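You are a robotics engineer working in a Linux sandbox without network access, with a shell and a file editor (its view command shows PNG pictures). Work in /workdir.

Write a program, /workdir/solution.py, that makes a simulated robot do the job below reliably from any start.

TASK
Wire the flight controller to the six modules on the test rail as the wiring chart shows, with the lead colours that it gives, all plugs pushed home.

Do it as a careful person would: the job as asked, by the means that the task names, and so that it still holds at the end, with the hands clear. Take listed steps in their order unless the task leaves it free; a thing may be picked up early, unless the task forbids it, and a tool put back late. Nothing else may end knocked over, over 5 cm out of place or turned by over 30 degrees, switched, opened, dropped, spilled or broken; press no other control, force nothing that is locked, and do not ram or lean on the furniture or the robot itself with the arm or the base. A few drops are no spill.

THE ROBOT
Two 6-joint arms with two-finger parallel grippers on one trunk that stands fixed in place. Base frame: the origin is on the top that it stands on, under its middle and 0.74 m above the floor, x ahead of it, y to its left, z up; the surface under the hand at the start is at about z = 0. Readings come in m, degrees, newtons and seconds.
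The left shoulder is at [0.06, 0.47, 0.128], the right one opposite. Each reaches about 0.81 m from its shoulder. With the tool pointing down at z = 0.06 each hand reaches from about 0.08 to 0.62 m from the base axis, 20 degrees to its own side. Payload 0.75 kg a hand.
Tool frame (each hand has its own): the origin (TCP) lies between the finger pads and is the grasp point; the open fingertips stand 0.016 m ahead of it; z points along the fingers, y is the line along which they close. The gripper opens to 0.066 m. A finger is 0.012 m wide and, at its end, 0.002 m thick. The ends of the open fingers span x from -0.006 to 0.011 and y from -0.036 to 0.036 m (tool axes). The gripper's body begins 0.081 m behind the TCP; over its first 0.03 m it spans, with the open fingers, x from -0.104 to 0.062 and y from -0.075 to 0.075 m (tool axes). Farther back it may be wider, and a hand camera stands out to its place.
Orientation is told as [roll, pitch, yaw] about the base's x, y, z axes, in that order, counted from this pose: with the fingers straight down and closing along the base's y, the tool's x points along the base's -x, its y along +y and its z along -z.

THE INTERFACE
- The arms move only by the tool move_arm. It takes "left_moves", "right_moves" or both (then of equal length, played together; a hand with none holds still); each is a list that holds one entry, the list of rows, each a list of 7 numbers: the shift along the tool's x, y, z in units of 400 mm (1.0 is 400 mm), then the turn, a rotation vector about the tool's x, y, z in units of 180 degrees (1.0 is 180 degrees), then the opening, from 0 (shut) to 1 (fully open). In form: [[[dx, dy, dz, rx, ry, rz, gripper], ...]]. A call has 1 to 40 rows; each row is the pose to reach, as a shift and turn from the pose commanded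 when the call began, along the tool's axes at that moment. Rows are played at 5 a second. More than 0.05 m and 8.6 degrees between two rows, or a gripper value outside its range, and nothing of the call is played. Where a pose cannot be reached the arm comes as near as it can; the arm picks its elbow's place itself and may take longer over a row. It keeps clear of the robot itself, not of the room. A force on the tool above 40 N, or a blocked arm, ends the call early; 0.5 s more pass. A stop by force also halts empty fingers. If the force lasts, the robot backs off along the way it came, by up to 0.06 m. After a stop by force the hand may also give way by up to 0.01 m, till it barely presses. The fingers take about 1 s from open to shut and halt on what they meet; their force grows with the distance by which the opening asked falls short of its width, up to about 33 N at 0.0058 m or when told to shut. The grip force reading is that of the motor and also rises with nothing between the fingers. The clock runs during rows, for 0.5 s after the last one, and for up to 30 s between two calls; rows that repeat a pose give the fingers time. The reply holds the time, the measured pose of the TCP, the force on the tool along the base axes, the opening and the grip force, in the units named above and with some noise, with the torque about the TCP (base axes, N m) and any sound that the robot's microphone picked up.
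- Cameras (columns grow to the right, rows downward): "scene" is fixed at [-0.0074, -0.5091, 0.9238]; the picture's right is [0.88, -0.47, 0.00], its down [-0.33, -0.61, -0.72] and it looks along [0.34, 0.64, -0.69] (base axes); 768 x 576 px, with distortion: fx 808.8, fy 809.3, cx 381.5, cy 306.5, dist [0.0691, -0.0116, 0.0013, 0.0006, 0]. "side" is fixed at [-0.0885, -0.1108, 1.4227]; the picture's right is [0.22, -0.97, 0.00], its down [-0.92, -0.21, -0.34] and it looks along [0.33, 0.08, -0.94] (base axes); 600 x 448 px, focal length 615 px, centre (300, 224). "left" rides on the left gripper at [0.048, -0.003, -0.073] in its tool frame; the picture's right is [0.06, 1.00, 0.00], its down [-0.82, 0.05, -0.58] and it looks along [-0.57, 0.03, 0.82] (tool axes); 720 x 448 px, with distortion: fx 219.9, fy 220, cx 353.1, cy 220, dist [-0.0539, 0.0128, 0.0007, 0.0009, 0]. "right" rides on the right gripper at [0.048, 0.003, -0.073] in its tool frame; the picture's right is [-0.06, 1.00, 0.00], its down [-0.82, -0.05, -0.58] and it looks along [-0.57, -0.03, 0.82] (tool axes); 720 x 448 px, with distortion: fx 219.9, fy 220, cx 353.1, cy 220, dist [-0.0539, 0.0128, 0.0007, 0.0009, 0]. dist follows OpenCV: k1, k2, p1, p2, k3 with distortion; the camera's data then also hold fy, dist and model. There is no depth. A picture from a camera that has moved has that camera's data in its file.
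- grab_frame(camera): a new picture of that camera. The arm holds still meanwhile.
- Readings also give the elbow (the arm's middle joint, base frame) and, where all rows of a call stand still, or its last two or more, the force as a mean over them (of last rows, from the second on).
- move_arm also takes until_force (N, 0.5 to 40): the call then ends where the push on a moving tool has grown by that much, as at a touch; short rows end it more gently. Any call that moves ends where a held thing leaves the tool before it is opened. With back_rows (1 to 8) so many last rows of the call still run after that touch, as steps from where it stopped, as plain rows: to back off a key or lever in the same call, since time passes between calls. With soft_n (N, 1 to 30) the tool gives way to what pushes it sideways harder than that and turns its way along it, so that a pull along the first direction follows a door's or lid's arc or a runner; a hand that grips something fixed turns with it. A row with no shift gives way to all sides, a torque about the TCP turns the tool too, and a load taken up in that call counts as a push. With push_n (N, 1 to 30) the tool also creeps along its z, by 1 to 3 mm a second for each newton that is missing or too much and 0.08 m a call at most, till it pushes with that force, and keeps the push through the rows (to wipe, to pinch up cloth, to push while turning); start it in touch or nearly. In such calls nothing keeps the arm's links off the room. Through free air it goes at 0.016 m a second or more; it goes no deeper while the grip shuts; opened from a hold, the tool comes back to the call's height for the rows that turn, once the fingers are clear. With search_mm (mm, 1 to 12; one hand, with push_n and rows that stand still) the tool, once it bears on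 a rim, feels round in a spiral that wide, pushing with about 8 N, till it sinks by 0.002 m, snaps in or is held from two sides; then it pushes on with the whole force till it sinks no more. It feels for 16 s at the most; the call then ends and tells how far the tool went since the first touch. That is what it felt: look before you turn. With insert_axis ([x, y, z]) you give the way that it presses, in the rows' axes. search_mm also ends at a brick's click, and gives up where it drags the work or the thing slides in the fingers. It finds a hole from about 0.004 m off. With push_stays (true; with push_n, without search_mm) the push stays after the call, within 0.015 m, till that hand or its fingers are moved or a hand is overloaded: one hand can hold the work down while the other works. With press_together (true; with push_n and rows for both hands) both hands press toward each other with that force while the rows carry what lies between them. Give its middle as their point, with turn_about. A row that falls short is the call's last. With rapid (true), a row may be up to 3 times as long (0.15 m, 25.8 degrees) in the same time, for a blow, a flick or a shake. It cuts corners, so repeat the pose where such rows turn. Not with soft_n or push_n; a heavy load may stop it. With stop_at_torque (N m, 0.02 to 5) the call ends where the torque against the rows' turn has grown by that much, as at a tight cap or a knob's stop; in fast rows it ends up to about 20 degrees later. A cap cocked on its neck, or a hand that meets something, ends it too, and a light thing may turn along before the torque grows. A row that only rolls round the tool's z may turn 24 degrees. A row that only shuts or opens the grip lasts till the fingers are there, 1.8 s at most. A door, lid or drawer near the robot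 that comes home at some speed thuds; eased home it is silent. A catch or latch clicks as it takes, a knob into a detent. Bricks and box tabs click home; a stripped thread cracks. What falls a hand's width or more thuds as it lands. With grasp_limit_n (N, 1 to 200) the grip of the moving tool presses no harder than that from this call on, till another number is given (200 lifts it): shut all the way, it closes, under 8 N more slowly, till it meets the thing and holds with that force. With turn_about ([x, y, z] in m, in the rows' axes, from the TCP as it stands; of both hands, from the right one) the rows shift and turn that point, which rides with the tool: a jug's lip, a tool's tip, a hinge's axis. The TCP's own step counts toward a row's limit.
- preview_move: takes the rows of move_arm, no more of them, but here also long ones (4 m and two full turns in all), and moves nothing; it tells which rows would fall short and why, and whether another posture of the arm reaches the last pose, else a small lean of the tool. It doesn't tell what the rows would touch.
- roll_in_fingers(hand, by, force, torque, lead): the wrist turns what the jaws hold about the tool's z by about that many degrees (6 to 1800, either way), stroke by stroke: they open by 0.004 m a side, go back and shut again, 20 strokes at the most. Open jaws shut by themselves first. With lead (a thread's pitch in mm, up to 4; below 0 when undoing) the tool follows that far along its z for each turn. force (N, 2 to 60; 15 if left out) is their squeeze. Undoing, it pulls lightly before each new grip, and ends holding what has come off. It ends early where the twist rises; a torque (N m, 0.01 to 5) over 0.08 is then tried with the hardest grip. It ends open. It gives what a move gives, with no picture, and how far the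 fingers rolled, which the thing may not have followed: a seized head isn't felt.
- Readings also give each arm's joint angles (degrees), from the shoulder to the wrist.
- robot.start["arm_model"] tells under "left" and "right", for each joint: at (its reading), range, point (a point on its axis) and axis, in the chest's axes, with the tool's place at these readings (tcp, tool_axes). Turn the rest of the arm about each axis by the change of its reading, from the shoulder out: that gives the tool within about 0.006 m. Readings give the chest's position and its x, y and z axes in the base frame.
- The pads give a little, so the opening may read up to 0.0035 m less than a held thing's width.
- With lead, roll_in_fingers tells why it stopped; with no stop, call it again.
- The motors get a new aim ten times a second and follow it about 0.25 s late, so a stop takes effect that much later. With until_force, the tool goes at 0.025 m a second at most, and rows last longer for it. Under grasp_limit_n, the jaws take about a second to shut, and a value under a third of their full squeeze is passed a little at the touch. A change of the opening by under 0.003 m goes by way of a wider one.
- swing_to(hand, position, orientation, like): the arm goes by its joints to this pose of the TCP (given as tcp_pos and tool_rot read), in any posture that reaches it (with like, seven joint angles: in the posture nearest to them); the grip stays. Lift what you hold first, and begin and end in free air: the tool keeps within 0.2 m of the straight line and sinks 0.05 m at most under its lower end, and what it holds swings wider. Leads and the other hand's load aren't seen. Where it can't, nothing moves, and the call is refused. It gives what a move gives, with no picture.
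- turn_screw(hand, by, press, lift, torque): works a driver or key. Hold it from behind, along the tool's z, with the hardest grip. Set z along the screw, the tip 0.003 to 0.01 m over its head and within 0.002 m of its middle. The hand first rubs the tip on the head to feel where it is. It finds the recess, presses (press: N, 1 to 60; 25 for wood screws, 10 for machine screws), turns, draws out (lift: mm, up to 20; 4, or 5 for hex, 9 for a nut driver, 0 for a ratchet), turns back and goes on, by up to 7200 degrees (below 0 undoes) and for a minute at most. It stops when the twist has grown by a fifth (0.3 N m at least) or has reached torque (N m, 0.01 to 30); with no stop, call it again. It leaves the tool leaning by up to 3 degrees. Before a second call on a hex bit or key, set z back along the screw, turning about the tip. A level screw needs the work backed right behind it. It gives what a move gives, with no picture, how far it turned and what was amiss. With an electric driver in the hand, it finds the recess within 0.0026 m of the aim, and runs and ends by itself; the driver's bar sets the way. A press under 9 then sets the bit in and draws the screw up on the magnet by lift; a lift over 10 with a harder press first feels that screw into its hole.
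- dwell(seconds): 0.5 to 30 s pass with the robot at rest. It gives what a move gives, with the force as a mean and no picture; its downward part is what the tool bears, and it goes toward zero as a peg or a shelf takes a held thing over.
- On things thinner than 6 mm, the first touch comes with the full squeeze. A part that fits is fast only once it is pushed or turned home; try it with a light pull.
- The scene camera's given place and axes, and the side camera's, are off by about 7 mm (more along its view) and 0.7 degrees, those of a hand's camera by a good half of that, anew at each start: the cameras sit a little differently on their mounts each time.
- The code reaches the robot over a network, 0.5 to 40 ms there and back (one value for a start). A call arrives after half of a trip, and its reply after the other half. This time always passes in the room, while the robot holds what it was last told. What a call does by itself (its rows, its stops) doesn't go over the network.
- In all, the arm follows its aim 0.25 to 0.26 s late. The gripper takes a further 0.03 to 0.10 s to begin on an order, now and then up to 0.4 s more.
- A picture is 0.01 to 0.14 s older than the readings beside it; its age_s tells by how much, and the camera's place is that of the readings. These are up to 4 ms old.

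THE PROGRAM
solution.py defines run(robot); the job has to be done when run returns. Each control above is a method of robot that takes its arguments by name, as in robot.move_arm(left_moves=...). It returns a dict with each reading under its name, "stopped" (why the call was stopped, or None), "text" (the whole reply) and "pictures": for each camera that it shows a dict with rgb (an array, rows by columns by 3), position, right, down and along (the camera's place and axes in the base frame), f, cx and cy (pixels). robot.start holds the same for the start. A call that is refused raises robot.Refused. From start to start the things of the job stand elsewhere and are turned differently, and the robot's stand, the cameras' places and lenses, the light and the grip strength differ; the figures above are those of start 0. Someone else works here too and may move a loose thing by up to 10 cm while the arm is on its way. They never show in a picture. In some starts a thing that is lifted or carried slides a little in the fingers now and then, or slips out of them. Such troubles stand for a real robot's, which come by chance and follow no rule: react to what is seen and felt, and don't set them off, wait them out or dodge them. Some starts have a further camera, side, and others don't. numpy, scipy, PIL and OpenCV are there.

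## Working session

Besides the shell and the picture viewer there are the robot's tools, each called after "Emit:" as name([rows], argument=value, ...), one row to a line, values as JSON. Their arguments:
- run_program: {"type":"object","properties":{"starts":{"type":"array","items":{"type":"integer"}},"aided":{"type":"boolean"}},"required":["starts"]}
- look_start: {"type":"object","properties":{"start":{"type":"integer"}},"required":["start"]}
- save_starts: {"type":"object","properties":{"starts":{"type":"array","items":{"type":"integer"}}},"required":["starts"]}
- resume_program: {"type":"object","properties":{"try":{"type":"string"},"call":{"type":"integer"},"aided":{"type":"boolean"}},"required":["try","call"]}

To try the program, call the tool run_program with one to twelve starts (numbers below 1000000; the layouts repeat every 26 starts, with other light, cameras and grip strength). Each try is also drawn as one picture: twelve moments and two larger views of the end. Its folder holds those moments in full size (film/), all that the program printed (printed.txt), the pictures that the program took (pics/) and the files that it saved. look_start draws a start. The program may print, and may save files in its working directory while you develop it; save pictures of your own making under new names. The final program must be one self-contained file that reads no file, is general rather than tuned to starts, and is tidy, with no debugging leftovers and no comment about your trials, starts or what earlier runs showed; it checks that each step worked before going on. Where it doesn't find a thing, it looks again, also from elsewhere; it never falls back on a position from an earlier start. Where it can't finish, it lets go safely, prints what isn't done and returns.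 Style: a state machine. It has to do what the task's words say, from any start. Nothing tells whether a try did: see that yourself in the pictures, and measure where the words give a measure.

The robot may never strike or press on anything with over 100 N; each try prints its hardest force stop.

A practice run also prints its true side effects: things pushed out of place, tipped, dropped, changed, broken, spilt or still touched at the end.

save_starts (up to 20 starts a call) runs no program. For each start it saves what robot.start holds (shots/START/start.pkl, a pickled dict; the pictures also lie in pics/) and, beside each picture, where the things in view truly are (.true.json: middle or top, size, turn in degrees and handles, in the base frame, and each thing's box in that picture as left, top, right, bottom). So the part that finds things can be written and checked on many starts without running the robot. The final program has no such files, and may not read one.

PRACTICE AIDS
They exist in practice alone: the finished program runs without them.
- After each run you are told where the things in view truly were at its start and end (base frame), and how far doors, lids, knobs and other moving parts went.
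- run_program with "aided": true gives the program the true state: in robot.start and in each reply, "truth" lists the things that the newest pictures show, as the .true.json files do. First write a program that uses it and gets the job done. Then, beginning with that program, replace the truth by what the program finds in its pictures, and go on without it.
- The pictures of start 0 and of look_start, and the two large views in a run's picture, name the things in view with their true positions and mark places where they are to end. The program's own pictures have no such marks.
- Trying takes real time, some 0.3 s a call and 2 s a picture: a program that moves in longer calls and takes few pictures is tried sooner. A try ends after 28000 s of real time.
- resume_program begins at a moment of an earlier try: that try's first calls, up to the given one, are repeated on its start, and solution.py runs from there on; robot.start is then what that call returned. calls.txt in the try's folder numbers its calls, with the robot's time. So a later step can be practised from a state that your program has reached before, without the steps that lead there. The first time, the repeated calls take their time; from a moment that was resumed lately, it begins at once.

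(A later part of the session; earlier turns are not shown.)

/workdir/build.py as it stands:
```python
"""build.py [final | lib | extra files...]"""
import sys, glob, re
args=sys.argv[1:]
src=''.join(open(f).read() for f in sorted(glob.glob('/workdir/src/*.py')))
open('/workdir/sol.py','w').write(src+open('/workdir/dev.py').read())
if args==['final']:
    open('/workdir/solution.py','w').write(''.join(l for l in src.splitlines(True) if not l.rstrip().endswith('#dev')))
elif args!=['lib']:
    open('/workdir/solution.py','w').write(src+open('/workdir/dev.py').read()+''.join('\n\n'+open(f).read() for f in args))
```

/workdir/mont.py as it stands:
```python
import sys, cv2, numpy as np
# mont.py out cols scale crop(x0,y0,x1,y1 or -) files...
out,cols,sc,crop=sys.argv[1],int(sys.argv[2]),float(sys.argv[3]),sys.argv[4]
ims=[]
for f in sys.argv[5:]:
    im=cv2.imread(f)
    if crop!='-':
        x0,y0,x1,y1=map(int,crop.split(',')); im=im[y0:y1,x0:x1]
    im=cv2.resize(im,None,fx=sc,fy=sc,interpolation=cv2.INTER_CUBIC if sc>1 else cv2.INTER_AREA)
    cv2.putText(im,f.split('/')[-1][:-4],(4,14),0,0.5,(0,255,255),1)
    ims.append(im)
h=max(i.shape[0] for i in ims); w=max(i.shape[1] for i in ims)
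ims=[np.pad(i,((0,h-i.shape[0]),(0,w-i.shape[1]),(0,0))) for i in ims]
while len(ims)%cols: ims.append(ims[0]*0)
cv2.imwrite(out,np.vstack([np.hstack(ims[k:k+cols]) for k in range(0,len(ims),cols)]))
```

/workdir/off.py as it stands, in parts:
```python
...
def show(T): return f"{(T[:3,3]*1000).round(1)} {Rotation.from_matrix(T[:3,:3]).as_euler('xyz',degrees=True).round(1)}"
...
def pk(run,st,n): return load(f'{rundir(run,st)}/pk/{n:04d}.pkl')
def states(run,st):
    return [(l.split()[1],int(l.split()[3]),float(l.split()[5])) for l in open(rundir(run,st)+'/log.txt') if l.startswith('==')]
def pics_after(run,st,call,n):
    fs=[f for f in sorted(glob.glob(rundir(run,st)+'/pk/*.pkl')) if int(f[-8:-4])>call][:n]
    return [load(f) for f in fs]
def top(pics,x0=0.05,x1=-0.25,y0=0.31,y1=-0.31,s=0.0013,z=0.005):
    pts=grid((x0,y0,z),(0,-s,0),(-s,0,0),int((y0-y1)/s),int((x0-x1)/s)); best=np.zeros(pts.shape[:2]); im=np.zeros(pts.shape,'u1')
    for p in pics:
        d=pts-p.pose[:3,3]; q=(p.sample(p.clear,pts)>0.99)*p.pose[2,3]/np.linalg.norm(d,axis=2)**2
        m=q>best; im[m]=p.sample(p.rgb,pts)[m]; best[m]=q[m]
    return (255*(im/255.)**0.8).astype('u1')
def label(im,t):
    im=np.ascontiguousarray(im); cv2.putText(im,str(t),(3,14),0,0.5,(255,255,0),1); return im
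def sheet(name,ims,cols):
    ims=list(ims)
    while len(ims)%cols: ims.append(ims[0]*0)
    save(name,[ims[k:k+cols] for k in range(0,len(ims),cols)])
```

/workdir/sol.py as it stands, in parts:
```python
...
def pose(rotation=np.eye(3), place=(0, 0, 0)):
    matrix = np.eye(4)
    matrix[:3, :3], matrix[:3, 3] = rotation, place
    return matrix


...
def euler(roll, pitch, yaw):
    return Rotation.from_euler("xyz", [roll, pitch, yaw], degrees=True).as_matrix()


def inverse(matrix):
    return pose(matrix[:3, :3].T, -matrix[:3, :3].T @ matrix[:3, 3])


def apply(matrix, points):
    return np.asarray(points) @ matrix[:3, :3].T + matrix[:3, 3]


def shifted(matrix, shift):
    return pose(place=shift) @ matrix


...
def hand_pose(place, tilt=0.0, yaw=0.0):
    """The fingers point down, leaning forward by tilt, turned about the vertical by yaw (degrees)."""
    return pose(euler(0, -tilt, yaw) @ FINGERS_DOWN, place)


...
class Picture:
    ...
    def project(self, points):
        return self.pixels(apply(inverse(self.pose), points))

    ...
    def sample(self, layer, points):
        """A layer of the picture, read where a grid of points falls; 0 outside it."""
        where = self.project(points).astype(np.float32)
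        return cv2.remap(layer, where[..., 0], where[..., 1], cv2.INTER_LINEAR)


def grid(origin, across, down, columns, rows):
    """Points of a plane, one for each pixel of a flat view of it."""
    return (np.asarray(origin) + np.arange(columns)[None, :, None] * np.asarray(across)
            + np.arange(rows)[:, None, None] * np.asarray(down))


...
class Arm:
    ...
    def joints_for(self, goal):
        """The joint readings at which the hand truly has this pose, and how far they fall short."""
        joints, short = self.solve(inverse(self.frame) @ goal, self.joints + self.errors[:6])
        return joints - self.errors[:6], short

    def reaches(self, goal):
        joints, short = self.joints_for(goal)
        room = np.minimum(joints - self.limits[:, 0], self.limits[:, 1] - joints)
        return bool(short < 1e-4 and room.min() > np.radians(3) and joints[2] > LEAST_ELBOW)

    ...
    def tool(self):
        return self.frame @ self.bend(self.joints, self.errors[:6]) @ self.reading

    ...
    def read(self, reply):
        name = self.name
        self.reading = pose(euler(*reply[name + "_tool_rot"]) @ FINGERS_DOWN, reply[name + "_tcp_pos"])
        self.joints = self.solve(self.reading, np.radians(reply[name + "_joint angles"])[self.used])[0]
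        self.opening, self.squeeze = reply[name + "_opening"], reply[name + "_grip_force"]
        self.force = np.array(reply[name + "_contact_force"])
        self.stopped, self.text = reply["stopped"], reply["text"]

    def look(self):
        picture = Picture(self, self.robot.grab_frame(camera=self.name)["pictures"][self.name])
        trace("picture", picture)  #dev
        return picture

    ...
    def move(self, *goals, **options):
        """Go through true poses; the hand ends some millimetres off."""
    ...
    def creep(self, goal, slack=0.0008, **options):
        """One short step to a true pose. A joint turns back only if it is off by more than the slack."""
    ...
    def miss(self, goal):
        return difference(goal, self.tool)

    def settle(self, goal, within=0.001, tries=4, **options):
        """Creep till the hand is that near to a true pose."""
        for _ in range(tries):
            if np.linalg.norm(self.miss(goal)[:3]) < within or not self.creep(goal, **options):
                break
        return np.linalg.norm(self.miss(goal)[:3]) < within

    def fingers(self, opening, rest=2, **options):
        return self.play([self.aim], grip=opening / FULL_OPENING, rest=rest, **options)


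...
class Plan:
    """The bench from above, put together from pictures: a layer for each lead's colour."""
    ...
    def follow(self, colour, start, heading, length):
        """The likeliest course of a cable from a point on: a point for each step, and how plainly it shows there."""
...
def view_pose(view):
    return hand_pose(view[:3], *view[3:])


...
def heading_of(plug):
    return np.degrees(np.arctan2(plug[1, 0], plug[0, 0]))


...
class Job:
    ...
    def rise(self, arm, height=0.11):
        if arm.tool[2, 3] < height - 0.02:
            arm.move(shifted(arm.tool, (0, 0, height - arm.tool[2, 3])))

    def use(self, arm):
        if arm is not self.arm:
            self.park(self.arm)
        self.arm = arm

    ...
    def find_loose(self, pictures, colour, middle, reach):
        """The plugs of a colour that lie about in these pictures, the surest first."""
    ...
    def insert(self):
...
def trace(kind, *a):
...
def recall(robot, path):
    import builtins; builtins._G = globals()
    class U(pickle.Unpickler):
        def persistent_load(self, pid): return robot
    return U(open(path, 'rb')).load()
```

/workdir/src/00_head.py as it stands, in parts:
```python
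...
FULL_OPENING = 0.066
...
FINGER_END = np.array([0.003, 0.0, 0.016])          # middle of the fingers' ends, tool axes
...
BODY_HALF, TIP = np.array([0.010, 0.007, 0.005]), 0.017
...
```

View /workdir/tmp/m0.png

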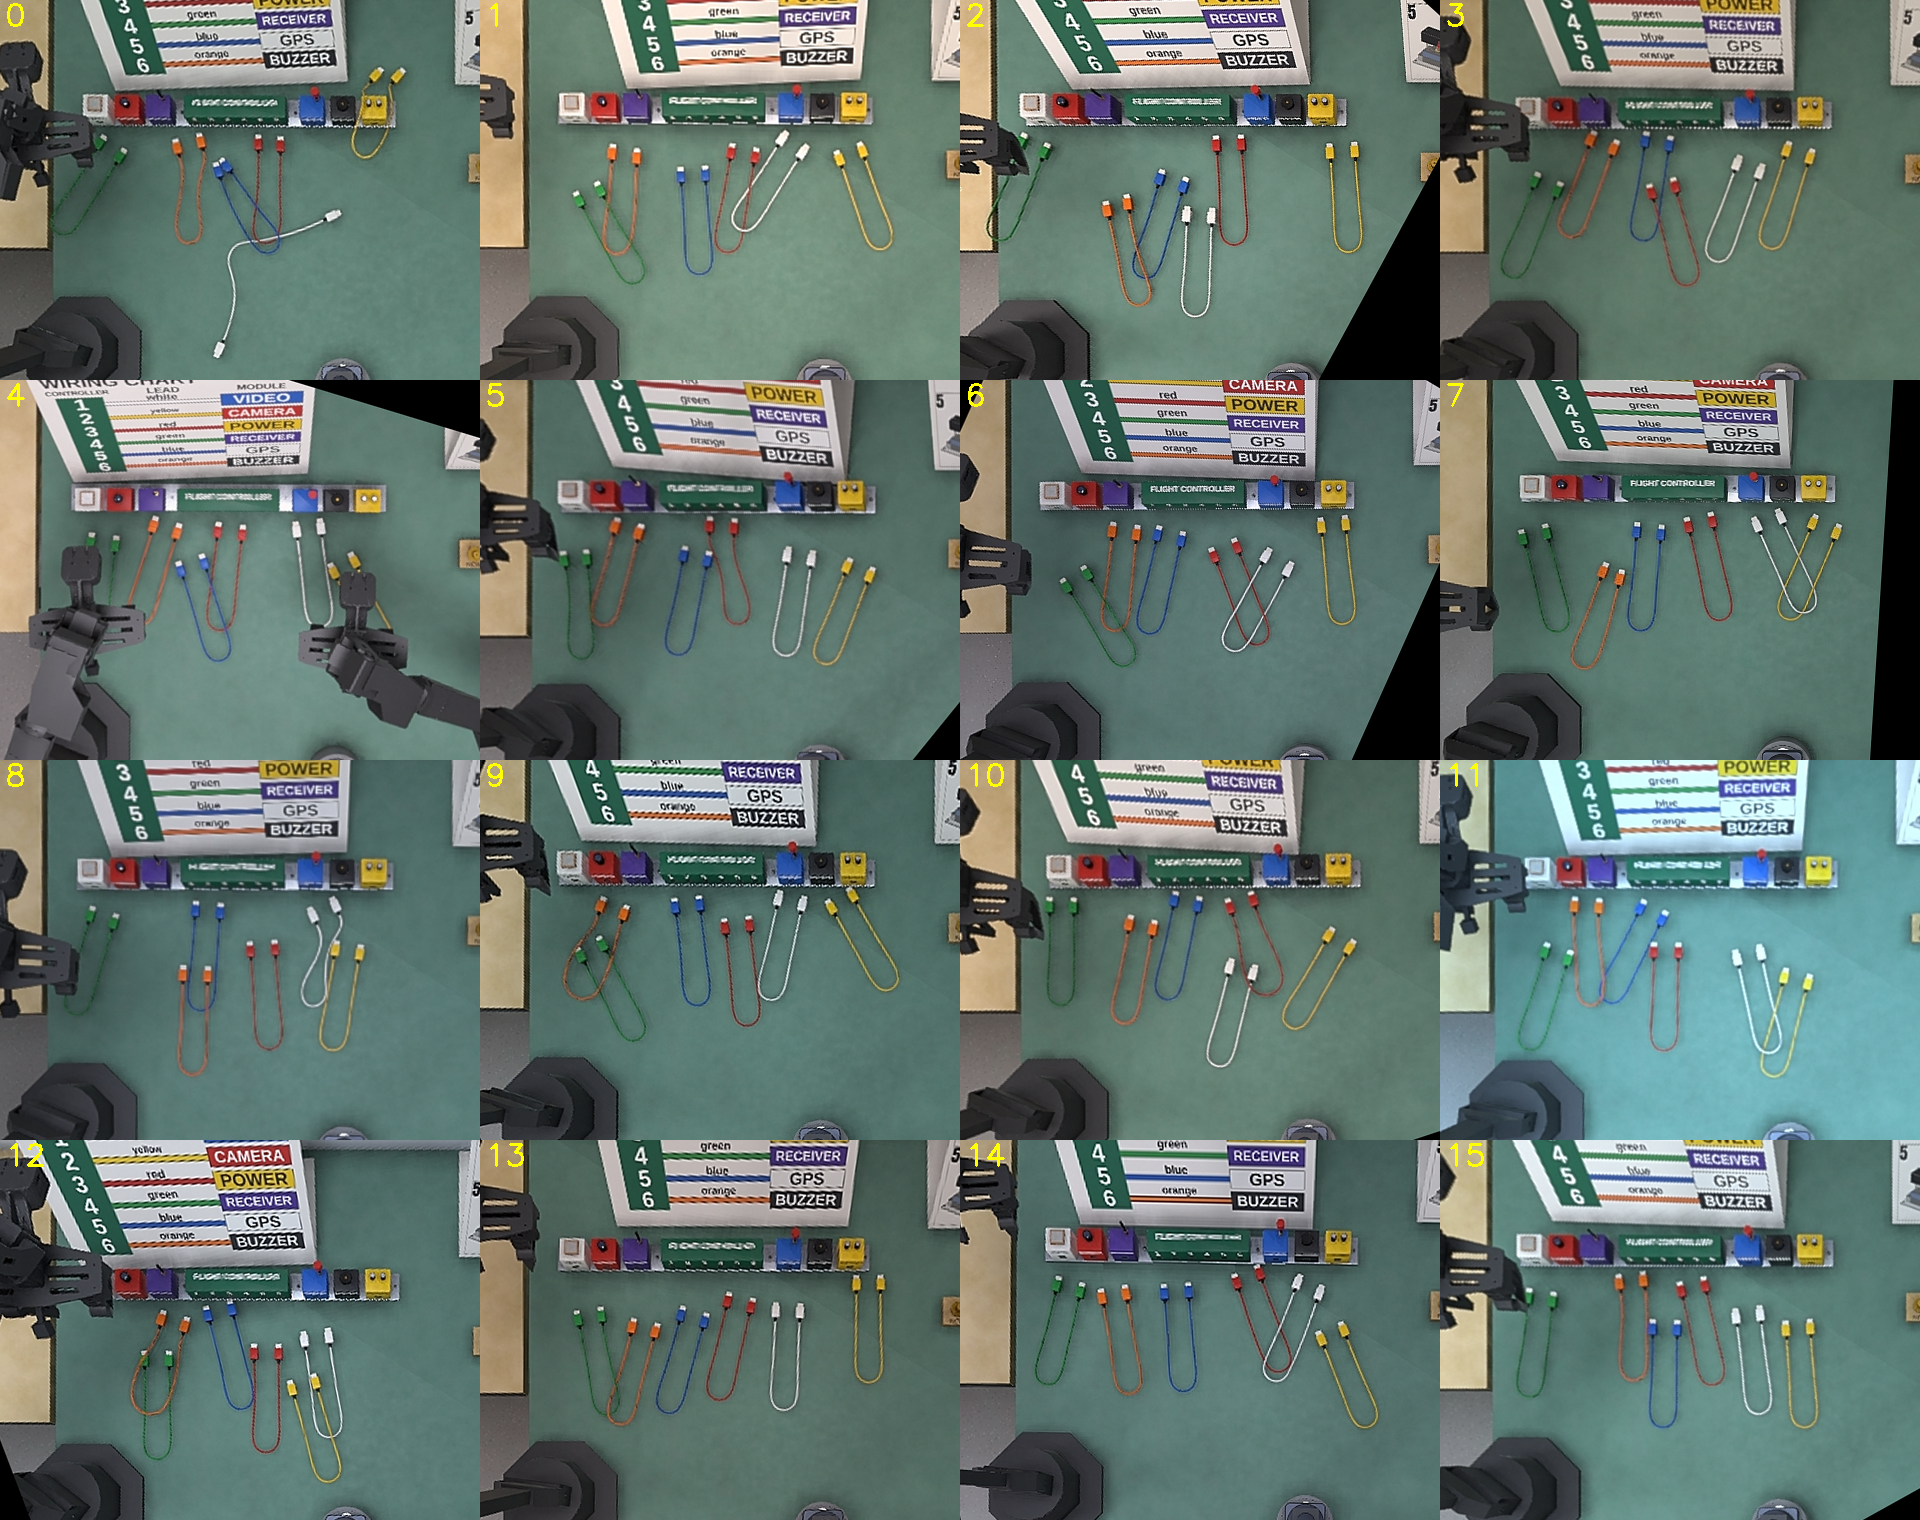

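```bash
cd /workdir && python3 build.py lib && cat > tmp/t_views.py <<'E'
import sys; sys.path.insert(0,'/workdir')
from off import *
p0=pk(14,11,64); arm=p0.arm; arm.joints=p0.joints
print(show(p0.tool), show(inverse(p0.tool)@p0.pose), show(arm.frame))
import copy
mount=inverse(p0.tool)@p0.pose
def virt(view):
    p=copy.copy(p0); p.tool=view_pose(view); p.pose=p.tool@mount; return p
V=[(-0.07,0.16,0.17,-15,0),(-0.08,-0.12,0.16,-5,0),(-0.25,-0.14,0.16,-25,0),(-0.22,0.08,0.17,-30,0)]
pts=grid((0.12,0.36,0.003),(0,-0.002,0),(-0.002,0,0),360,280)
ims=[]
tot=0
for v in V:
    p=virt(v); j,short=arm.joints_for(p.tool); print(v,np.degrees(j).round(),round(short,4),p.pose[:3,3].round(3))
    px=p.project(pts); res=np.minimum(np.linalg.norm(np.gradient(px,axis=0),axis=2),np.linalg.norm(np.gradient(px,axis=1),axis=2))/2
    q=(p.sample(p.clear,pts)>0.99)*res*(np.linalg.norm(pts-p.pose[:3,3],axis=2)<1.8*p.pose[2,3])
    ims.append(cv2.applyColorMap(np.clip(q*200,0,255).astype('u1'),cv2.COLORMAP_JET)[...,::-1]); tot=np.maximum(tot,q)
ims.append(cv2.applyColorMap(np.clip(tot*200,0,255).astype('u1'),cv2.COLORMAP_JET)[...,::-1])
ims=[np.ascontiguousarray(i) for i in ims]
for i in ims: cv2.line(i,(40,60),(320,60),(255,255,255)); cv2.circle(i,(42,269),50,(255,255,255)); cv2.circle(i,(277,299),20,(255,255,255))
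sheet('a',ims,3)
E
python3 tmp/t_views.py
```

```text
Traceback (most recent call last):
  File "/workdir/tmp/t_views.py", line 3, in <module>
    p0=pk(14,11,64); arm=p0.arm; arm.joints=p0.joints
  File "/workdir/off.py", line 44, in pk
    def pk(run,st,n): return load(f'{rundir(run,st)}/pk/{n:04d}.pkl')
                             ~~~~^^^^^^^^^^^^^^^^^^^^^^^^^^^^^^^^^^^^
  File "/workdir/off.py", line 12, in load
    d=pickle.load(open(path,'rb')); import copy
                  ~~~~^^^^^^^^^^^
FileNotFoundError: [Errno 2] No such file or directory: '/workdir/runs/014_start11/pk/0064.pkl'
```

View /workdir/tmp/a.png

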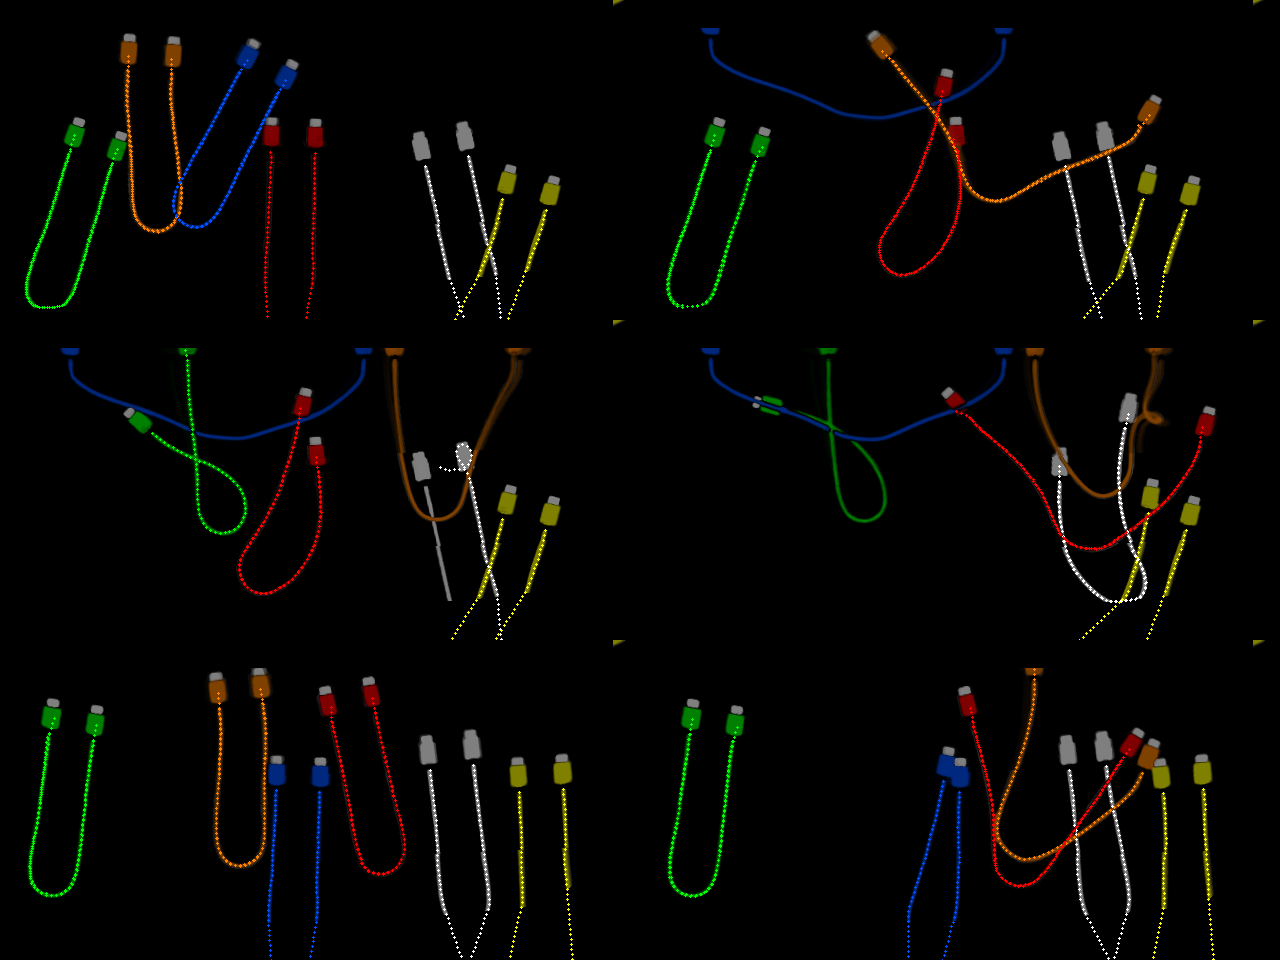

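```bash
cd /workdir && sed -i 's/p0=pk(14,11,64)/p0=pics_after(14,11,62,1)[0]/' tmp/t_views.py && python3 tmp/t_views.py
```

```text
[-59.9 171.4 209.8] [179.8   5.  179.9] [ 49.1   2.8 -70.3] [-34.8   0.2  86.6] [-481.7 -192.4   -0.1] [ 0.  0. -0.]
(-0.07, 0.16, 0.17, -15, 0) [16. 12. 86.  4. 99. 14.] 0.0 [-0.099  0.163  0.251]
(-0.08, -0.12, 0.16, -5, 0) [ 48.  40.  42.   4. 104.  46.] 0.0 [-0.123 -0.117  0.234]
(-0.25, -0.14, 0.16, -25, 0) [ 58.  27.  67.  21. 101.  57.] 0.0 [-0.265 -0.137  0.244]
(-0.22, 0.08, 0.17, -30, 0) [ 33.   2. 103.  16. 103.  30.] 0.0 [-0.227  0.083  0.255]
```

View /workdir/tmp/a.png

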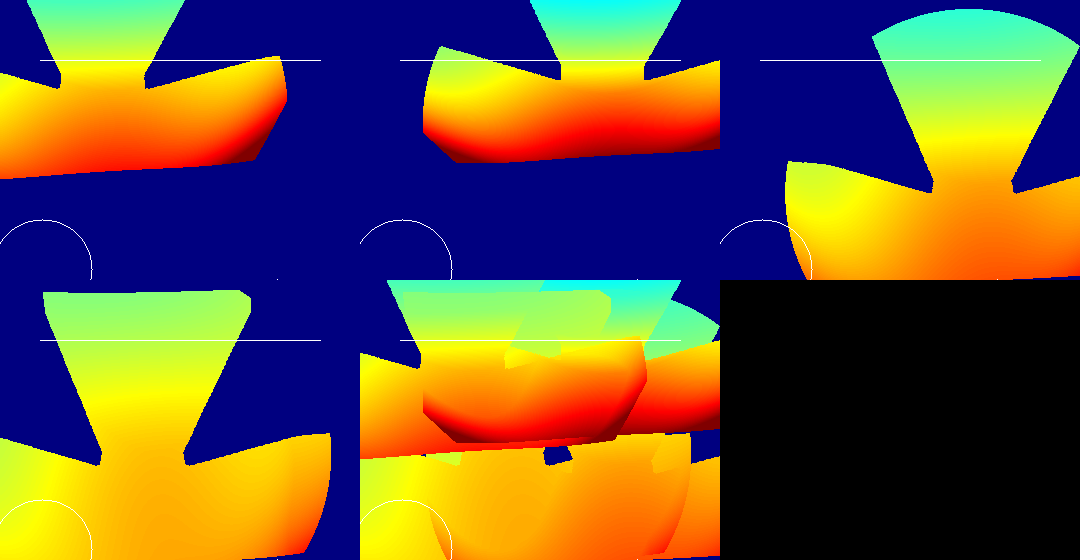

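```bash
cd /workdir && sed -i 's/^V=.*/V=[(-0.05,0.19,0.16,-15,0),(-0.07,-0.10,0.15,-3,0),(-0.17,-0.17,0.16,-15,0),(-0.25,-0.04,0.17,-25,0),(-0.15,0.11,0.17,-20,0)]; print(np.degrees(arm.limits).round())/' tmp/t_views.py && python3 tmp/t_views.py; grep "loose" runs/014_start11/log.txt | head -12; cat tmp/t_cab.py; cat tmp/e6.py | head -40
```

```text
[-59.9 171.4 209.8] [179.8   5.  179.9] [ 49.1   2.8 -70.3] [-34.8   0.2  86.6] [-481.7 -192.4   -0.1] [ 0.  0. -0.]
[[-175.  175.]
 [-104.   70.]
 [   2.  178.]
 [-175.  175.]
 [-105.  126.]
 [-175.  175.]]
(-0.05, 0.19, 0.16, -15, 0) [12. 15. 84.  3. 98.  9.] 0.0 [-0.079  0.193  0.241]
(-0.07, -0.1, 0.15, -3, 0) [46. 36. 52.  2. 97. 44.] 0.0 [-0.115 -0.097  0.223]
(-0.17, -0.17, 0.16, -15, 0) [ 56.  41.  41.  13. 109.  56.] 0.0 [-0.199 -0.167  0.241]
(-0.25, -0.04, 0.17, -25, 0) [51. 11. 91. 19. 97. 47.] 0.0 [-0.265 -0.037  0.254]
(-0.15, 0.11, 0.17, -20, 0) [26.  5. 97.  9. 99. 23.] 0.0 [-0.172  0.113  0.253]
# loose white [-129.4 -101.6    5.5] [69.2 -2.6 13.3] 0.94
# loose white [-119.5 -144.6    3.8] [ 1.  -0.3 12.5] 0.93
# loose yellow [-173.3 -229.9    2.3] [-12.9  -0.2 -14.6] 0.92
# loose yellow [-162.3 -186.7    3.1] [ -8.7   1.4 -14.3] 0.91
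# loose orange [-32.8 191.6   4.2] [ 2.6 -0.4 -3.6] 0.89
# loose orange [-35.6 147.5   4.3] [-0.1 -0.7 -3.6] 0.89
# loose red [-114.9   49.     5.1] [-85.9  -3.6  -2.1] 0.93
# loose red [-116.1    4.9    5. ] [87.3 -3.8 -1.8] 0.93
# loose green [-114.9  244.9    4.5] [ -0.2   1.2 -16.9] 0.93
# loose green [-128.6  203.4    4. ] [  8.    2.2 -17.4] 0.91
# loose blue [-57.3  34.1   3.9] [  2.4  -0.4 -27.4] 0.91
# loose blue [-36.9  73.    4. ] [ -0.6  -1.1 -27.8] 0.91
from off import *
ims=[]
for st,c in [(11,62),(11,262),(11,383),(11,551),(15,62),(15,states(14,15)[15][1])]:
    c=[cc for n,cc,t in states(14,st) if n=='scan' and cc>=c][0]
    P=pics_after(14,st,c,4); job=recall(None,f'{rundir(14,st)}/state/{[cc for n,cc,t in states(14,st) if n=="inspect" and cc>=c][0]:04d}_inspect.pkl')[0]
    for p in P: shades(p)
    t=time.time(); M=Plan(P,(-0.14,0),(0.16,0.32)); t1=time.time()
    im=np.clip(sum(M.layers[k][...,None]*np.array(COL[k]) for k in M.layers),0,255).astype('u1')//2
    for s in job.loose:
        course,v=M.follow(s.colour,apply(s.pose,(-TIP,0,0)),heading_of(s.pose)+180,0.36)
        for q in ((M.corner-course)/M.size)[:,::-1]: cv2.circle(im,tuple(np.round(q).astype(int).tolist()),1,COL[s.colour],-1)
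        tw=[o for o in job.loose if o.colour==s.colour and o is not s]
        if tw:
            d=np.linalg.norm(course-apply(tw[0].pose,(-TIP,0,0))[:2],axis=1); print(s.colour,d.argmin()*5,(d.min()*1000).round(),v[:d.argmin()+1].mean().round(2),end='; ')
    print(t1-t,time.time()-t1); ims.append(im)
sheet('a',ims,2)
def run(robot):
    L, R = recall(robot, '/workdir/runs/007_start15/state/survey.pkl')
    L.read(robot.start); R.read(robot.start); L.aim=L.reading
    for v in [(-0.06,0.17,0.22,5,0),(-0.05,-0.04,0.22,10,0),(-0.10,-0.13,0.20,10,0),(-0.16,0.1,0.22,0,0),(-0.10,0.1,0.26,-10,0),(-0.04,0.0,0.19,65,0),(-0.0,0.0,0.16,60,0)]:
        g=view_pose(v); trace('note',v,L.reaches(g),np.degrees(L.joints_for(g)[0]).round())
        if L.reaches(g): L.move(g,rest=1,grip=1); L.look()
    trace('note',np.degrees(L.limits).round())
```

View /workdir/tmp/a.png

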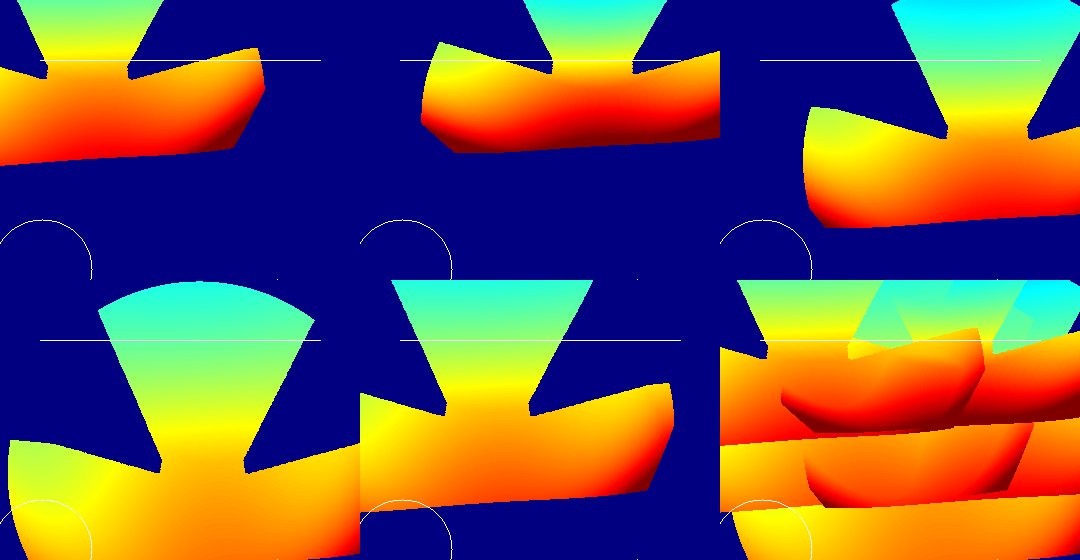

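```bash
cd /workdir && cat > tmp/e7.py <<'E'
V=[(-0.05,0.19,0.16,-15,0),(-0.07,-0.10,0.15,-3,0),(-0.17,-0.15,0.16,-15,0),(-0.25,-0.04,0.17,-25,0),(-0.15,0.11,0.17,-20,0)]
def over(job):
    arm=job.arm; job.rise(arm); P=[]
    trace('state',job,'over')
    for v in V:
        arm.move(view_pose(v),grip=1.0,rest=1,speed=0.24); P.append(arm.look())
    return P
def course_of(job,P,colour):
    M=Plan(P,(-0.17,0),(0.24,0.34))
    ps=job.find_loose(P,colour,(-0.12,-0.01),(0.16,0.34))[:2]
    s=ps[0]; c,v=M.follow(colour,apply(s.pose,(-TIP,0,0)),heading_of(s.pose)+180,0.34)
    trace('note',colour,[show(p.pose) for p in ps],(c[[0,17,34,51,68]]*1000).round().tolist(),v.mean())
    return c
def tug(job,c,k,shift,lift,dyaw=0,z=0.0):
    arm=job.arm
    t=c[k+1]-c[k-1]; yaw=np.degrees(np.arctan2(t[1],t[0])); yaw=(yaw+100)%180-100
    H=hand_pose((*c[k],z),0,yaw)@pose(place=-FINGER_END)
    trace('note','tug',show(H),arm.reaches(H))
    arm.move(shifted(H,(0,0,0.10)),shifted(H,(0,0,0.025)),grip=0.022/FULL_OPENING,rest=1); arm.look()
    for h in (0.015,0.008,0.002,0): arm.creep(shifted(H,(0,0,h)))
    arm.settle(H,0.001,2); arm.look()
    trace('note','miss',(arm.miss(H)[:3]*1000).round(1))
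    arm.fingers(0,rest=3)
    arm.move(shifted(H,(0,0,lift)),speed=0.06); arm.look()
    G=shifted(pose(euler(0,0,dyaw)@H[:3,:3],H[:3,3]),(*shift,0))
    arm.move(shifted(G,(0,0,lift)),speed=0.1); arm.robot.grab_frame(camera='scene'); trace('call')
    arm.move(shifted(G,(0,0,0.005)),speed=0.06)
    arm.fingers(0.022,rest=3); arm.move(shifted(G,(0,0,0.04)),speed=0.08); arm.look()
def run(robot):
    job,=recall(robot,'/workdir/runs/014_start11/state/0062_scan.pkl')
    job.left.read(robot.start); job.right.read(robot.start)
    job.use(job.left)
    P=over(job); c=course_of(job,P,'orange'); tug(job,c,34,(-0.11,-0.01),0.03)
    P=over(job); c=course_of(job,P,'blue'); tug(job,c,29,(-0.10,-0.04),0.03)
    P=over(job); c=course_of(job,P,'yellow'); tug(job,c,34,(-0.02,0.12),0.10)
    P=over(job)
E
python3 build.py tmp/e7.py
```

```text
(no output)
```

Emit:
resume_program(try="014_start11", call=62)

```text
start 11: the program ran to its end; ended at 200 s after 95 calls; force stops 0; side effects: none; picture: runs/015_start11/film.png
truly, at the start (base frame, m): blue signal lead middle [0.335, 0.292, 0.002]; blue signal plug middle [0.435, 0.264, 0.005], turned -118.0 degrees; blue signal plug middle [0.414, 0.226, 0.005], turned -118.0 degrees; yellow signal lead middle [0.206, 0.011, 0.003]; yellow signal plug middle [0.309, 0.006, 0.005], turned -105.0 degrees; yellow signal plug middle [0.298, -0.037, 0.005], turned -105.0 degrees; green signal lead middle [0.254, 0.447, 0.002]; green signal plug middle [0.357, 0.436, 0.005], turned -108.0 degrees; green signal plug middle [0.343, 0.395, 0.005], turned -108.0 degrees; white signal lead middle [0.248, 0.046, 0.003]; white signal plug middle [0.342, 0.09, 0.005], turned -77.0 degrees; white signal plug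 middle [0.352, 0.047, 0.005], turned -78.0 degrees; orange signal lead middle [0.336, 0.359, 0.003]; orange signal plug middle [0.439, 0.383, 0.005], turned -94.0 degrees; orange signal plug middle [0.436, 0.339, 0.005], turned -94.0 degrees; red signal lead middle [0.255, 0.221, 0.002]
truly, at the end (base frame, m): blue signal lead middle [0.25, 0.269, 0.002]; blue signal plug middle [0.35, 0.273, 0.005], turned -89.0 degrees; blue signal plug middle [0.351, 0.257, 0.005], turned -91.0 degrees; yellow signal lead middle [0.17, 0.112, 0.002]; yellow signal plug middle [0.235, 0.068, 0.005], turned -159.0 degrees; yellow signal plug middle [0.231, 0.008, 0.005], turned -139.0 degrees; green signal lead middle [0.253, 0.448, 0.002]; green signal plug middle [0.357, 0.436, 0.005], turned -108.0 degrees; green signal plug middle [0.341, 0.395, 0.005], turned -110.0 degrees; white signal lead middle [0.24, 0.109, 0.003]; white signal plug middle [0.343, 0.094, 0.005], turned -102.0 degrees; white signal plug middle [0.327, 0.058, 0.005], turned -109.0 degrees; orange signal lead middle [0.178, 0.359, 0.002]; orange signal plug middle [0.307, 0.37, 0.005], turned -96.0 degrees; orange signal plug middle [0.237, 0.293, 0.005], turned -104.0 degrees; red signal lead middle [0.24, 0.215, 0.002]
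```

```bash
cd /workdir; grep -v "pic left" runs/015_start11/log.txt | cut -c1-230 | grep -v "n[3-9] .*op6[56]" | head -70; cat > tmp/v1.py <<'E'
import sys; sys.path.insert(0,'/workdir')
from off import *
run,st=int(sys.argv[1]),int(sys.argv[2])
ims=[label(top(pics_after(run,st,c,5),x1=-0.42,y0=0.33,y1=-0.33,s=0.0012),c) for n,c,t in states(run,st) if n in('over','scan')]
sheet('a',ims,2 if len(ims)<5 else 3)
E
python3 tmp/v1.py 15 11
```

```text
1 mv r n1 [ -34.  -296.3  107.5] [ -0.8 -30.1  34.2] e[ 0.9  2.7 17.3] F[ 0.   0.5 -3. ] op66.0 sq0.0  
== over call 2 t 47
# orange ['[-32.8 191.2   4.1] [ 1.6  0.  -3.9]', '[-35.6 147.2   4.2] [ 2.3  0.1 -4.2]'] [[-50.0, 192.0], [-135.0, 189.0], [-210.0, 166.0], [-141.0, 142.0], [-57.0, 149.0]] 0.6900683
# tug [-210.5  163.4   16. ] [180.    0.   80.6] True
13 mv l n18 [-208.6  162.7   44.6] [  0.9  -0.3 -99.5] e[-2.5 -0.  -3. ] F[ 0.2 -1.6  3. ] op22.1 sq0.0  
15 mv l n3 [-209.8  163.6   31.8] [  0.5  -0.2 -99.1] e[-2.8 -0.1 -2.8] F[ 0.2 -0.6  3.4] op22.1 sq0.0  
16 mv l n2 [-210.   163.7   24. ] [ -0.1   0.1 -99.1] e[-3.   0.1 -2.6] F[-0.7 -0.3  1.6] op22.1 sq0.0  
17 mv l n2 [-210.4  163.8   18.2] [ -0.1   0.1 -99.1] e[-2.8  0.1 -2.8] F[ 0.9 -0.5  2.5] op22.1 sq0.0  
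18 mv l n1 [-210.1  163.7   16.6] [ -0.2   0.2 -99.1] e[-3.1  0.2 -3.3] F[ 0.4 -0.2  2.2] op22.1 sq0.2  
# miss [-0.4 -0.3 -0.6]
20 mv l n4 [-210.2  164.2   15.7] [ -0.2  -0.  -99.3] e[-3.  -0.3 -2.4] F[ 1.6 -0.4  2.2] op1.2 sq32.6  
21 mv l n3 [-210.2  164.6   45.6] [  0.4  -0.2 -99.1] e[ 1.2 -3.   3.3] F[ 0.9  1.  -4.1] op1.2 sq32.4  
23 mv l n6 [-318.1  154.3   45.5] [  0.6  -0.1 -99. ] e[-4.3 -0.4  0.5] F[ 2.5 -1.8 -1.9] op1.2 sq32.7  
25 mv l n3 [-318.8  152.8   21.6] [  0.4   0.1 -99.4] e[-4.3 -0.3 -1.9] F[ 0.2 -1.   1.9] op1.2 sq33.2  
26 mv l n4 [-319.6  153.    21. ] [  0.3   0.2 -99.4] e[-3.5 -0.5 -1.3] F[0.8 0.4 1.7] op22.1 sq0.0  
27 mv l n3 [-321.4  154.7   54.9] [ -0.2   0.3 -99.6] e[-0.5 -3.3  3.4] F[ 0.2 -1.1 -3.3] op22.1 sq0.1  
29 mv l n2 [-322.6  156.3  108.3] [ -0.1   0.3 -99.5] e[ 0.2 -3.4  4.7] F[ 0.6 -0.1 -2.9] op22.1 sq0.0  
== over call 29 t 81
30 mv l n16 [-49.5 186.9 160.4] [-0.6 15.1 -0.5] e[ 0.6 -0.1  0.4] F[-5.9  1.6 -2. ] op65.7 sq0.0  
# blue ['[-37.2  72.9   3.8] [  3.1   0.3 -27. ]', '[-57.7  33.8   3.8] [ -0.4  -0.  -27.8]'] [[-52.0, 81.0], [-128.0, 119.0], [-206.0, 133.0], [-150.0, 81.0], [-74.0, 43.0]] 0.66545755
# tug [-180.2  140.    16. ] [-180.    0. -176.] True
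40 mv l n6 [-180.   140.8   45.4] [-0.4 -0.5  4.2] e[-2.2 -0.6 -3.5] F[1.2 0.  3.7] op22.0 sq0.0  
42 mv l n3 [-179.5  140.7   31.9] [-0.2 -0.3  4.3] e[-2.8 -0.7 -3.2] F[0.4 0.1 3.1] op22.0 sq0.1  
43 mv l n2 [-179.8  140.6   24.1] [-0.1  0.   4. ] e[-2.8 -0.6 -3. ] F[1.  0.4 1.4] op22.0 sq0.2  
44 mv l n2 [-179.8  140.5   18.6] [-0.1  0.   4. ] e[-2.9 -0.5 -3.6] F[ 0.1 -0.8  1.8] op22.0 sq0.1  
45 mv l n1 [-180.3  140.7   15.8] [0.1 0.3 4. ] e[-2.5 -0.7 -3.2] F[0.3 0.1 3.1] op22.0 sq0.0  
# miss [ 0.1 -0.7  0.2]
47 mv l n4 [-179.6  140.2   15.3] [-0.  -0.1  4.2] e[-3.2 -0.2 -2.7] F[ 1.2 -0.2  4.3] op1.7 sq32.5  
48 mv l n4 [-181.3  140.6   43.9] [-0.1  0.   4. ] e[ 2.  -2.3  5. ] F[ 0.9 -0.7 -4.1] op1.7 sq33.1  
50 mv l n6 [-277.6   99.7   46.9] [-0.3 -0.3  3.8] e[-3.6 -0.3  0.5] F[ 2.9 -3.4 -1.5] op1.7 sq33.3  
52 mv l n3 [-278.7  100.1   21.8] [ 0.1 -0.1  4.1] e[-4.2 -0.1 -3.1] F[-0.2 -0.8  2. ] op1.7 sq32.9  
53 mv l n4 [-279.5  100.7   20.4] [0.3 0.1 4.1] e[-3.4 -0.7 -1.7] F[-0.1  0.8  2.3] op21.8 sq0.0  
54 mv l n3 [-280.7  101.2   54.8] [0.4 0.  4.2] e[-0.2 -3.8  3.8] F[-0.4 -1.  -3.3] op21.8 sq0.1  
56 mv l n2 [-281.1  101.9  108.4] [ 0.4 -0.1  4.2] e[-0.3 -3.1  4.7] F[ 0.  -1.1 -2.5] op21.8 sq0.1  
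== over call 56 t 118
# yellow ['[-162.5 -186.6    3.3] [-68.8   3.6 -16.1]', '[-173.8 -229.6    2.6] [ -6.    0.2 -14.6]'] [[-179.0, -182.0], [-260.0, -158.0], [-338.0, -159.0], [-277.0, -202.0], [-195.0, -224.0]] 0.6033487
# tug [-336.5 -155.9   16. ] [-180.     0.  -112.1] True
67 mv l n14 [-335.2 -153.2   41.5] [-0.3  0.  68. ] e[-1.7 -2.  -0.4] F[-0.4 -0.7  2.3] op22.5 sq0.1  
69 mv l n2 [-335.2 -154.    30.2] [ 0.  -0.6 68.2] e[-2.1 -6.2  2.6] F[-0.8  4.  -0.1] op22.5 sq0.1  
70 mv l n2 [-334.4 -156.6   23.8] [-0.3  0.1 68.2] e[-3.6 -0.9 -0.3] F[ 0.  -1.1  2.2] op22.5 sq0.1  
71 mv l n2 [-334.8 -154.9   17. ] [ 0.  -0.6 68.2] e[-3.4 -1.9  0.5] F[-0.4  1.1  1.8] op22.5 sq0.0  
72 mv l n1 [-334.7 -156.2   15.8] [-0.2 -0.1 68.2] e[-3.6 -1.1  0.5] F[ 0.7 -1.2  6.4] op22.5 sq0.0  
73 mv l n2 [-334.6 -156.1   15.7] [-0.2 -0.1 68.2] e[-3.4 -2.2  7.1] F[ 0.3 -4.6  3. ] op22.5 sq0.2  
74 mv l n1 [-334.5 -156.2   15.7] [-0.3  0.  68. ] e[-3.6 -2.   7.3] F[ 1.2 -4.   2.5] op22.5 sq0.2  
# miss [-1.9  0.3  0.3]
76 mv l n4 [-334.8 -155.7   15.8] [-0.2 -0.1 67.9] e[-3.3 -2.5  7.2] F[ 0.8 -1.3 -0.2] op1.2 sq32.6  
77 mv l n9 [-334.6 -155.6  110.6] [ 0.  -0.4 68. ] e[-2.6 -3.7 15.4] F[ 0.7 -0.2 -3.4] op1.2 sq33.2  
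79 mv l n7 [-355.6  -36.2  117.5] [-0.5  0.4 67.9] e[-1.7 -0.6  5.2] F[ 1.6 -5.3  0.1] op1.2 sq32.4  
81 mv l n9 [-354.7  -36.8   23.6] [-0.3  0.1 67.9] e[-2.6 -0.3 -1.1] F[-1.1 -0.7  1.7] op1.2 sq32.5  
82 mv l n4 [-354.5  -36.7   22.6] [-0.4  0.2 67.9] e[-2.8 -0.4 -0.1] F[ 0.6 -0.3  2.4] op21.7 sq0.1  
83 mv l n3 [-355.   -36.    54.8] [-0.1 -0.4 68. ] e[-1.9 -4.9  8.7] F[-0.2  0.  -3.8] op21.7 sq0.0  
85 mv l n2 [-354.8  -35.3  109.2] [-0.2 -0.4 68.1] e[-0.7 -3.7  8.8] F[-0.8 -0.6 -3.9] op21.7 sq0.0  
== over call 85 t 155
86 mv l n12 [-48.8 187.4 163.4] [-0.8 14.6 -0. ] e[0.5 0.9 0.3] F[-5.2  1.2 -1. ] op65.7 sq0.1  
```

View /workdir/tmp/a.png

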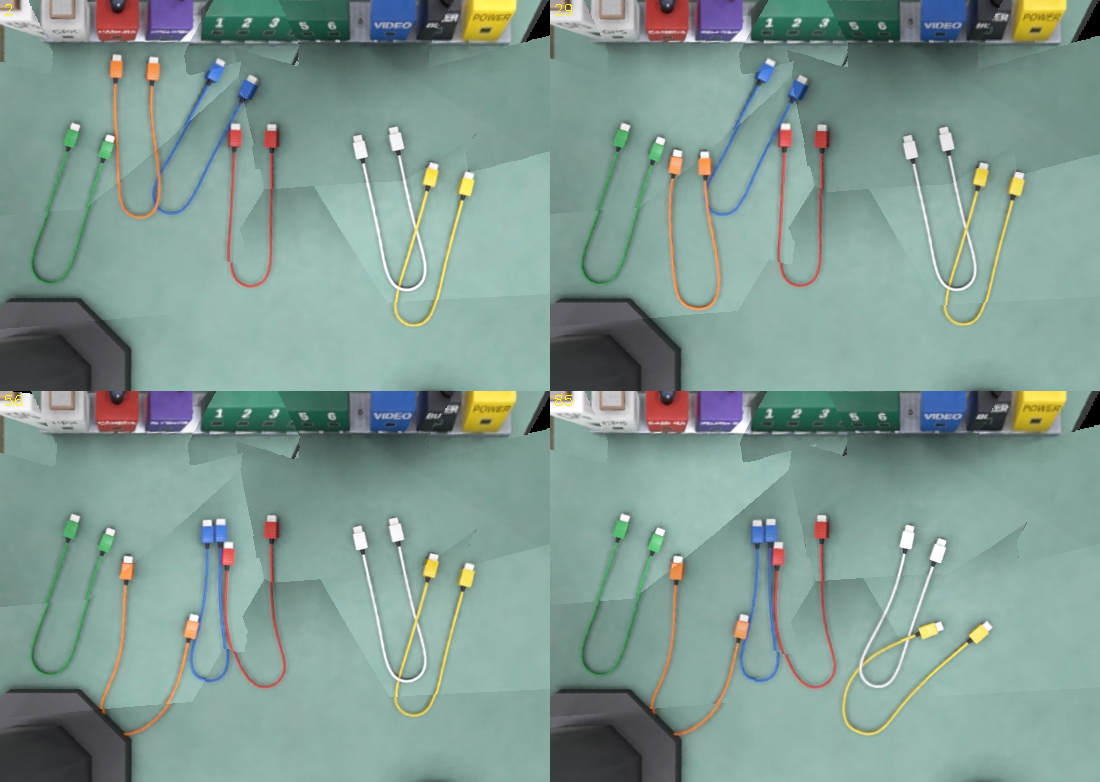

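```bash
cd /workdir && python3 - <<'E'
s=open('tmp/e7.py').read()
s=s[:s.index('def tug')]+'''
def scene(arm): arm.robot.grab_frame(camera='scene'); trace('call')
def relay(job,c,tips,heading):
    arm=job.arm; k=34
    ax=(c[0]+c[-1])/2-c[k]; h0=np.degrees(np.arctan2(ax[1],ax[0])); u=np.r_[ax/np.linalg.norm(ax),0]
    t=c[k+2]-c[k-2]; yaw=np.degrees(np.arctan2(t[1],t[0])); yaw=(yaw+180)%180-180
    H=hand_pose((*c[k],0),0,yaw)@pose(place=-FINGER_END)
    trace('note','tug',show(H),arm.reaches(H))
    arm.move(shifted(H,(0,0,0.10)),shifted(H,(0,0,0.02)),grip=0.022/FULL_OPENING,rest=1)
    for h in (0.008,0.001): arm.creep(shifted(H,(0,0,h)))
    arm.settle(H,0.0015,2)
    arm.fingers(0,rest=3)
    arm.move(shifted(H,0.03*u+(0,0,0.06)),shifted(H,0.09*u+(0,0,0.13)),speed=0.08); scene(arm)
    arm.move(shifted(H,0.14*u+(0,0,0.22)),speed=0.08); scene(arm)
    v=euler(0,0,heading)[:,0]
    G=pose(euler(0,0,heading-h0)@H[:3,:3],np.r_[tips,H[2,3]]-0.19*v)
    arm.move(shifted(G,0.17*v+(0,0,0.22)),speed=0.1,rest=4); scene(arm)
    arm.move(shifted(G,0.16*v+(0,0,0.175)),shifted(G,0.10*v+(0,0,0.135)),speed=0.06); scene(arm)
    arm.move(shifted(G,0.035*v+(0,0,0.065)),shifted(G,(0,0,0.005)),speed=0.06)
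    arm.fingers(0.022,rest=3); arm.move(shifted(G,(0,0,0.04)),speed=0.08); scene(arm)
def run(robot):
    job,=recall(robot,'/workdir/runs/014_start11/state/0062_scan.pkl')
    job.left.read(robot.start); job.right.read(robot.start)
    job.use(job.left)
    P=over(job); c=course_of(job,P,'white'); c2=course_of(job,P,'orange'); c3=course_of(job,P,'blue')
    relay(job,c,(-0.17,-0.07),0)
    relay(job,c2,(-0.04,-0.10),-70)
    P=over(job); c=course_of(job,P,'blue')
    relay(job,c,(-0.14,0.15),15)
    P=over(job)
'''
open('tmp/e8.py','w').write(s)
E
python3 build.py tmp/e8.py
```

```text
(no output)
```

Emit:
resume_program(try="014_start11", call=62)

```text
start 11: the program ran to its end; ended at 218 s after 83 calls; force stops 0; side effects: none; picture: runs/016_start11/film.png
truly, at the start (base frame, m): blue signal lead middle [0.335, 0.292, 0.002]; blue signal plug middle [0.435, 0.264, 0.005], turned -118.0 degrees; blue signal plug middle [0.414, 0.226, 0.005], turned -118.0 degrees; yellow signal lead middle [0.206, 0.011, 0.003]; yellow signal plug middle [0.309, 0.006, 0.005], turned -105.0 degrees; yellow signal plug middle [0.298, -0.037, 0.005], turned -105.0 degrees; green signal lead middle [0.254, 0.447, 0.002]; green signal plug middle [0.357, 0.436, 0.005], turned -108.0 degrees; green signal plug middle [0.343, 0.395, 0.005], turned -108.0 degrees; white signal lead middle [0.248, 0.046, 0.003]; white signal plug middle [0.342, 0.09, 0.005], turned -77.0 degrees; white signal plug middle [0.352, 0.047, 0.005], turned -78.0 degrees; orange signal lead middle [0.336, 0.359, 0.003]; orange signal plug middle [0.439, 0.383, 0.005], turned -94.0 degrees; orange signal plug middle [0.436, 0.339, 0.005], turned -94.0 degrees; red signal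 lead middle [0.255, 0.221, 0.002]
truly, at the end (base frame, m): blue signal lead middle [0.214, 0.313, 0.004]; blue signal plug middle [0.296, 0.38, 0.005], turned -83.0 degrees; blue signal plug middle [0.323, 0.303, 0.005], turned -68.0 degrees; yellow signal lead middle [0.217, 0.03, 0.002]; yellow signal plug middle [0.328, 0.037, 0.005], turned -98.0 degrees; yellow signal plug middle [0.298, -0.037, 0.005], turned -106.0 degrees; green signal lead middle [0.254, 0.447, 0.002]; green signal plug middle [0.357, 0.436, 0.005], turned -108.0 degrees; green signal plug middle [0.343, 0.395, 0.005], turned -108.0 degrees; white signal lead middle [0.182, 0.127, 0.004]; white signal plug middle [0.277, 0.156, 0.005], turned -104.0 degrees; white signal plug middle [0.286, 0.087, 0.005], turned -85.0 degrees; orange signal lead middle [0.412, 0.209, 0.002]; orange signal plug middle [0.452, 0.113, 0.005], turned -174.0 degrees; orange signal plug middle [0.415, 0.109, 0.005], turned -167.0 degrees; red signal lead middle [0.255, 0.221, 0.002]
```

```bash
cd /workdir; ls runs/016_start11/pics | grep scene; python3 tmp/v1.py 16 11; python3 mont.py tmp/b.png 5 0.75 120,60,620,560 runs/016_start11/pics/*scene.png
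```

```text
095_scene.json
095_scene.png
097_scene.json
097_scene.png
099_scene.json
099_scene.png
101_scene.json
101_scene.png
105_scene.json
105_scene.png
112_scene.json
112_scene.png
114_scene.json
114_scene.png
116_scene.json
116_scene.png
118_scene.json
118_scene.png
122_scene.json
122_scene.png
141_scene.json
141_scene.png
143_scene.json
143_scene.png
145_scene.json
145_scene.png
147_scene.json
147_scene.png
151_scene.json
151_scene.png
```

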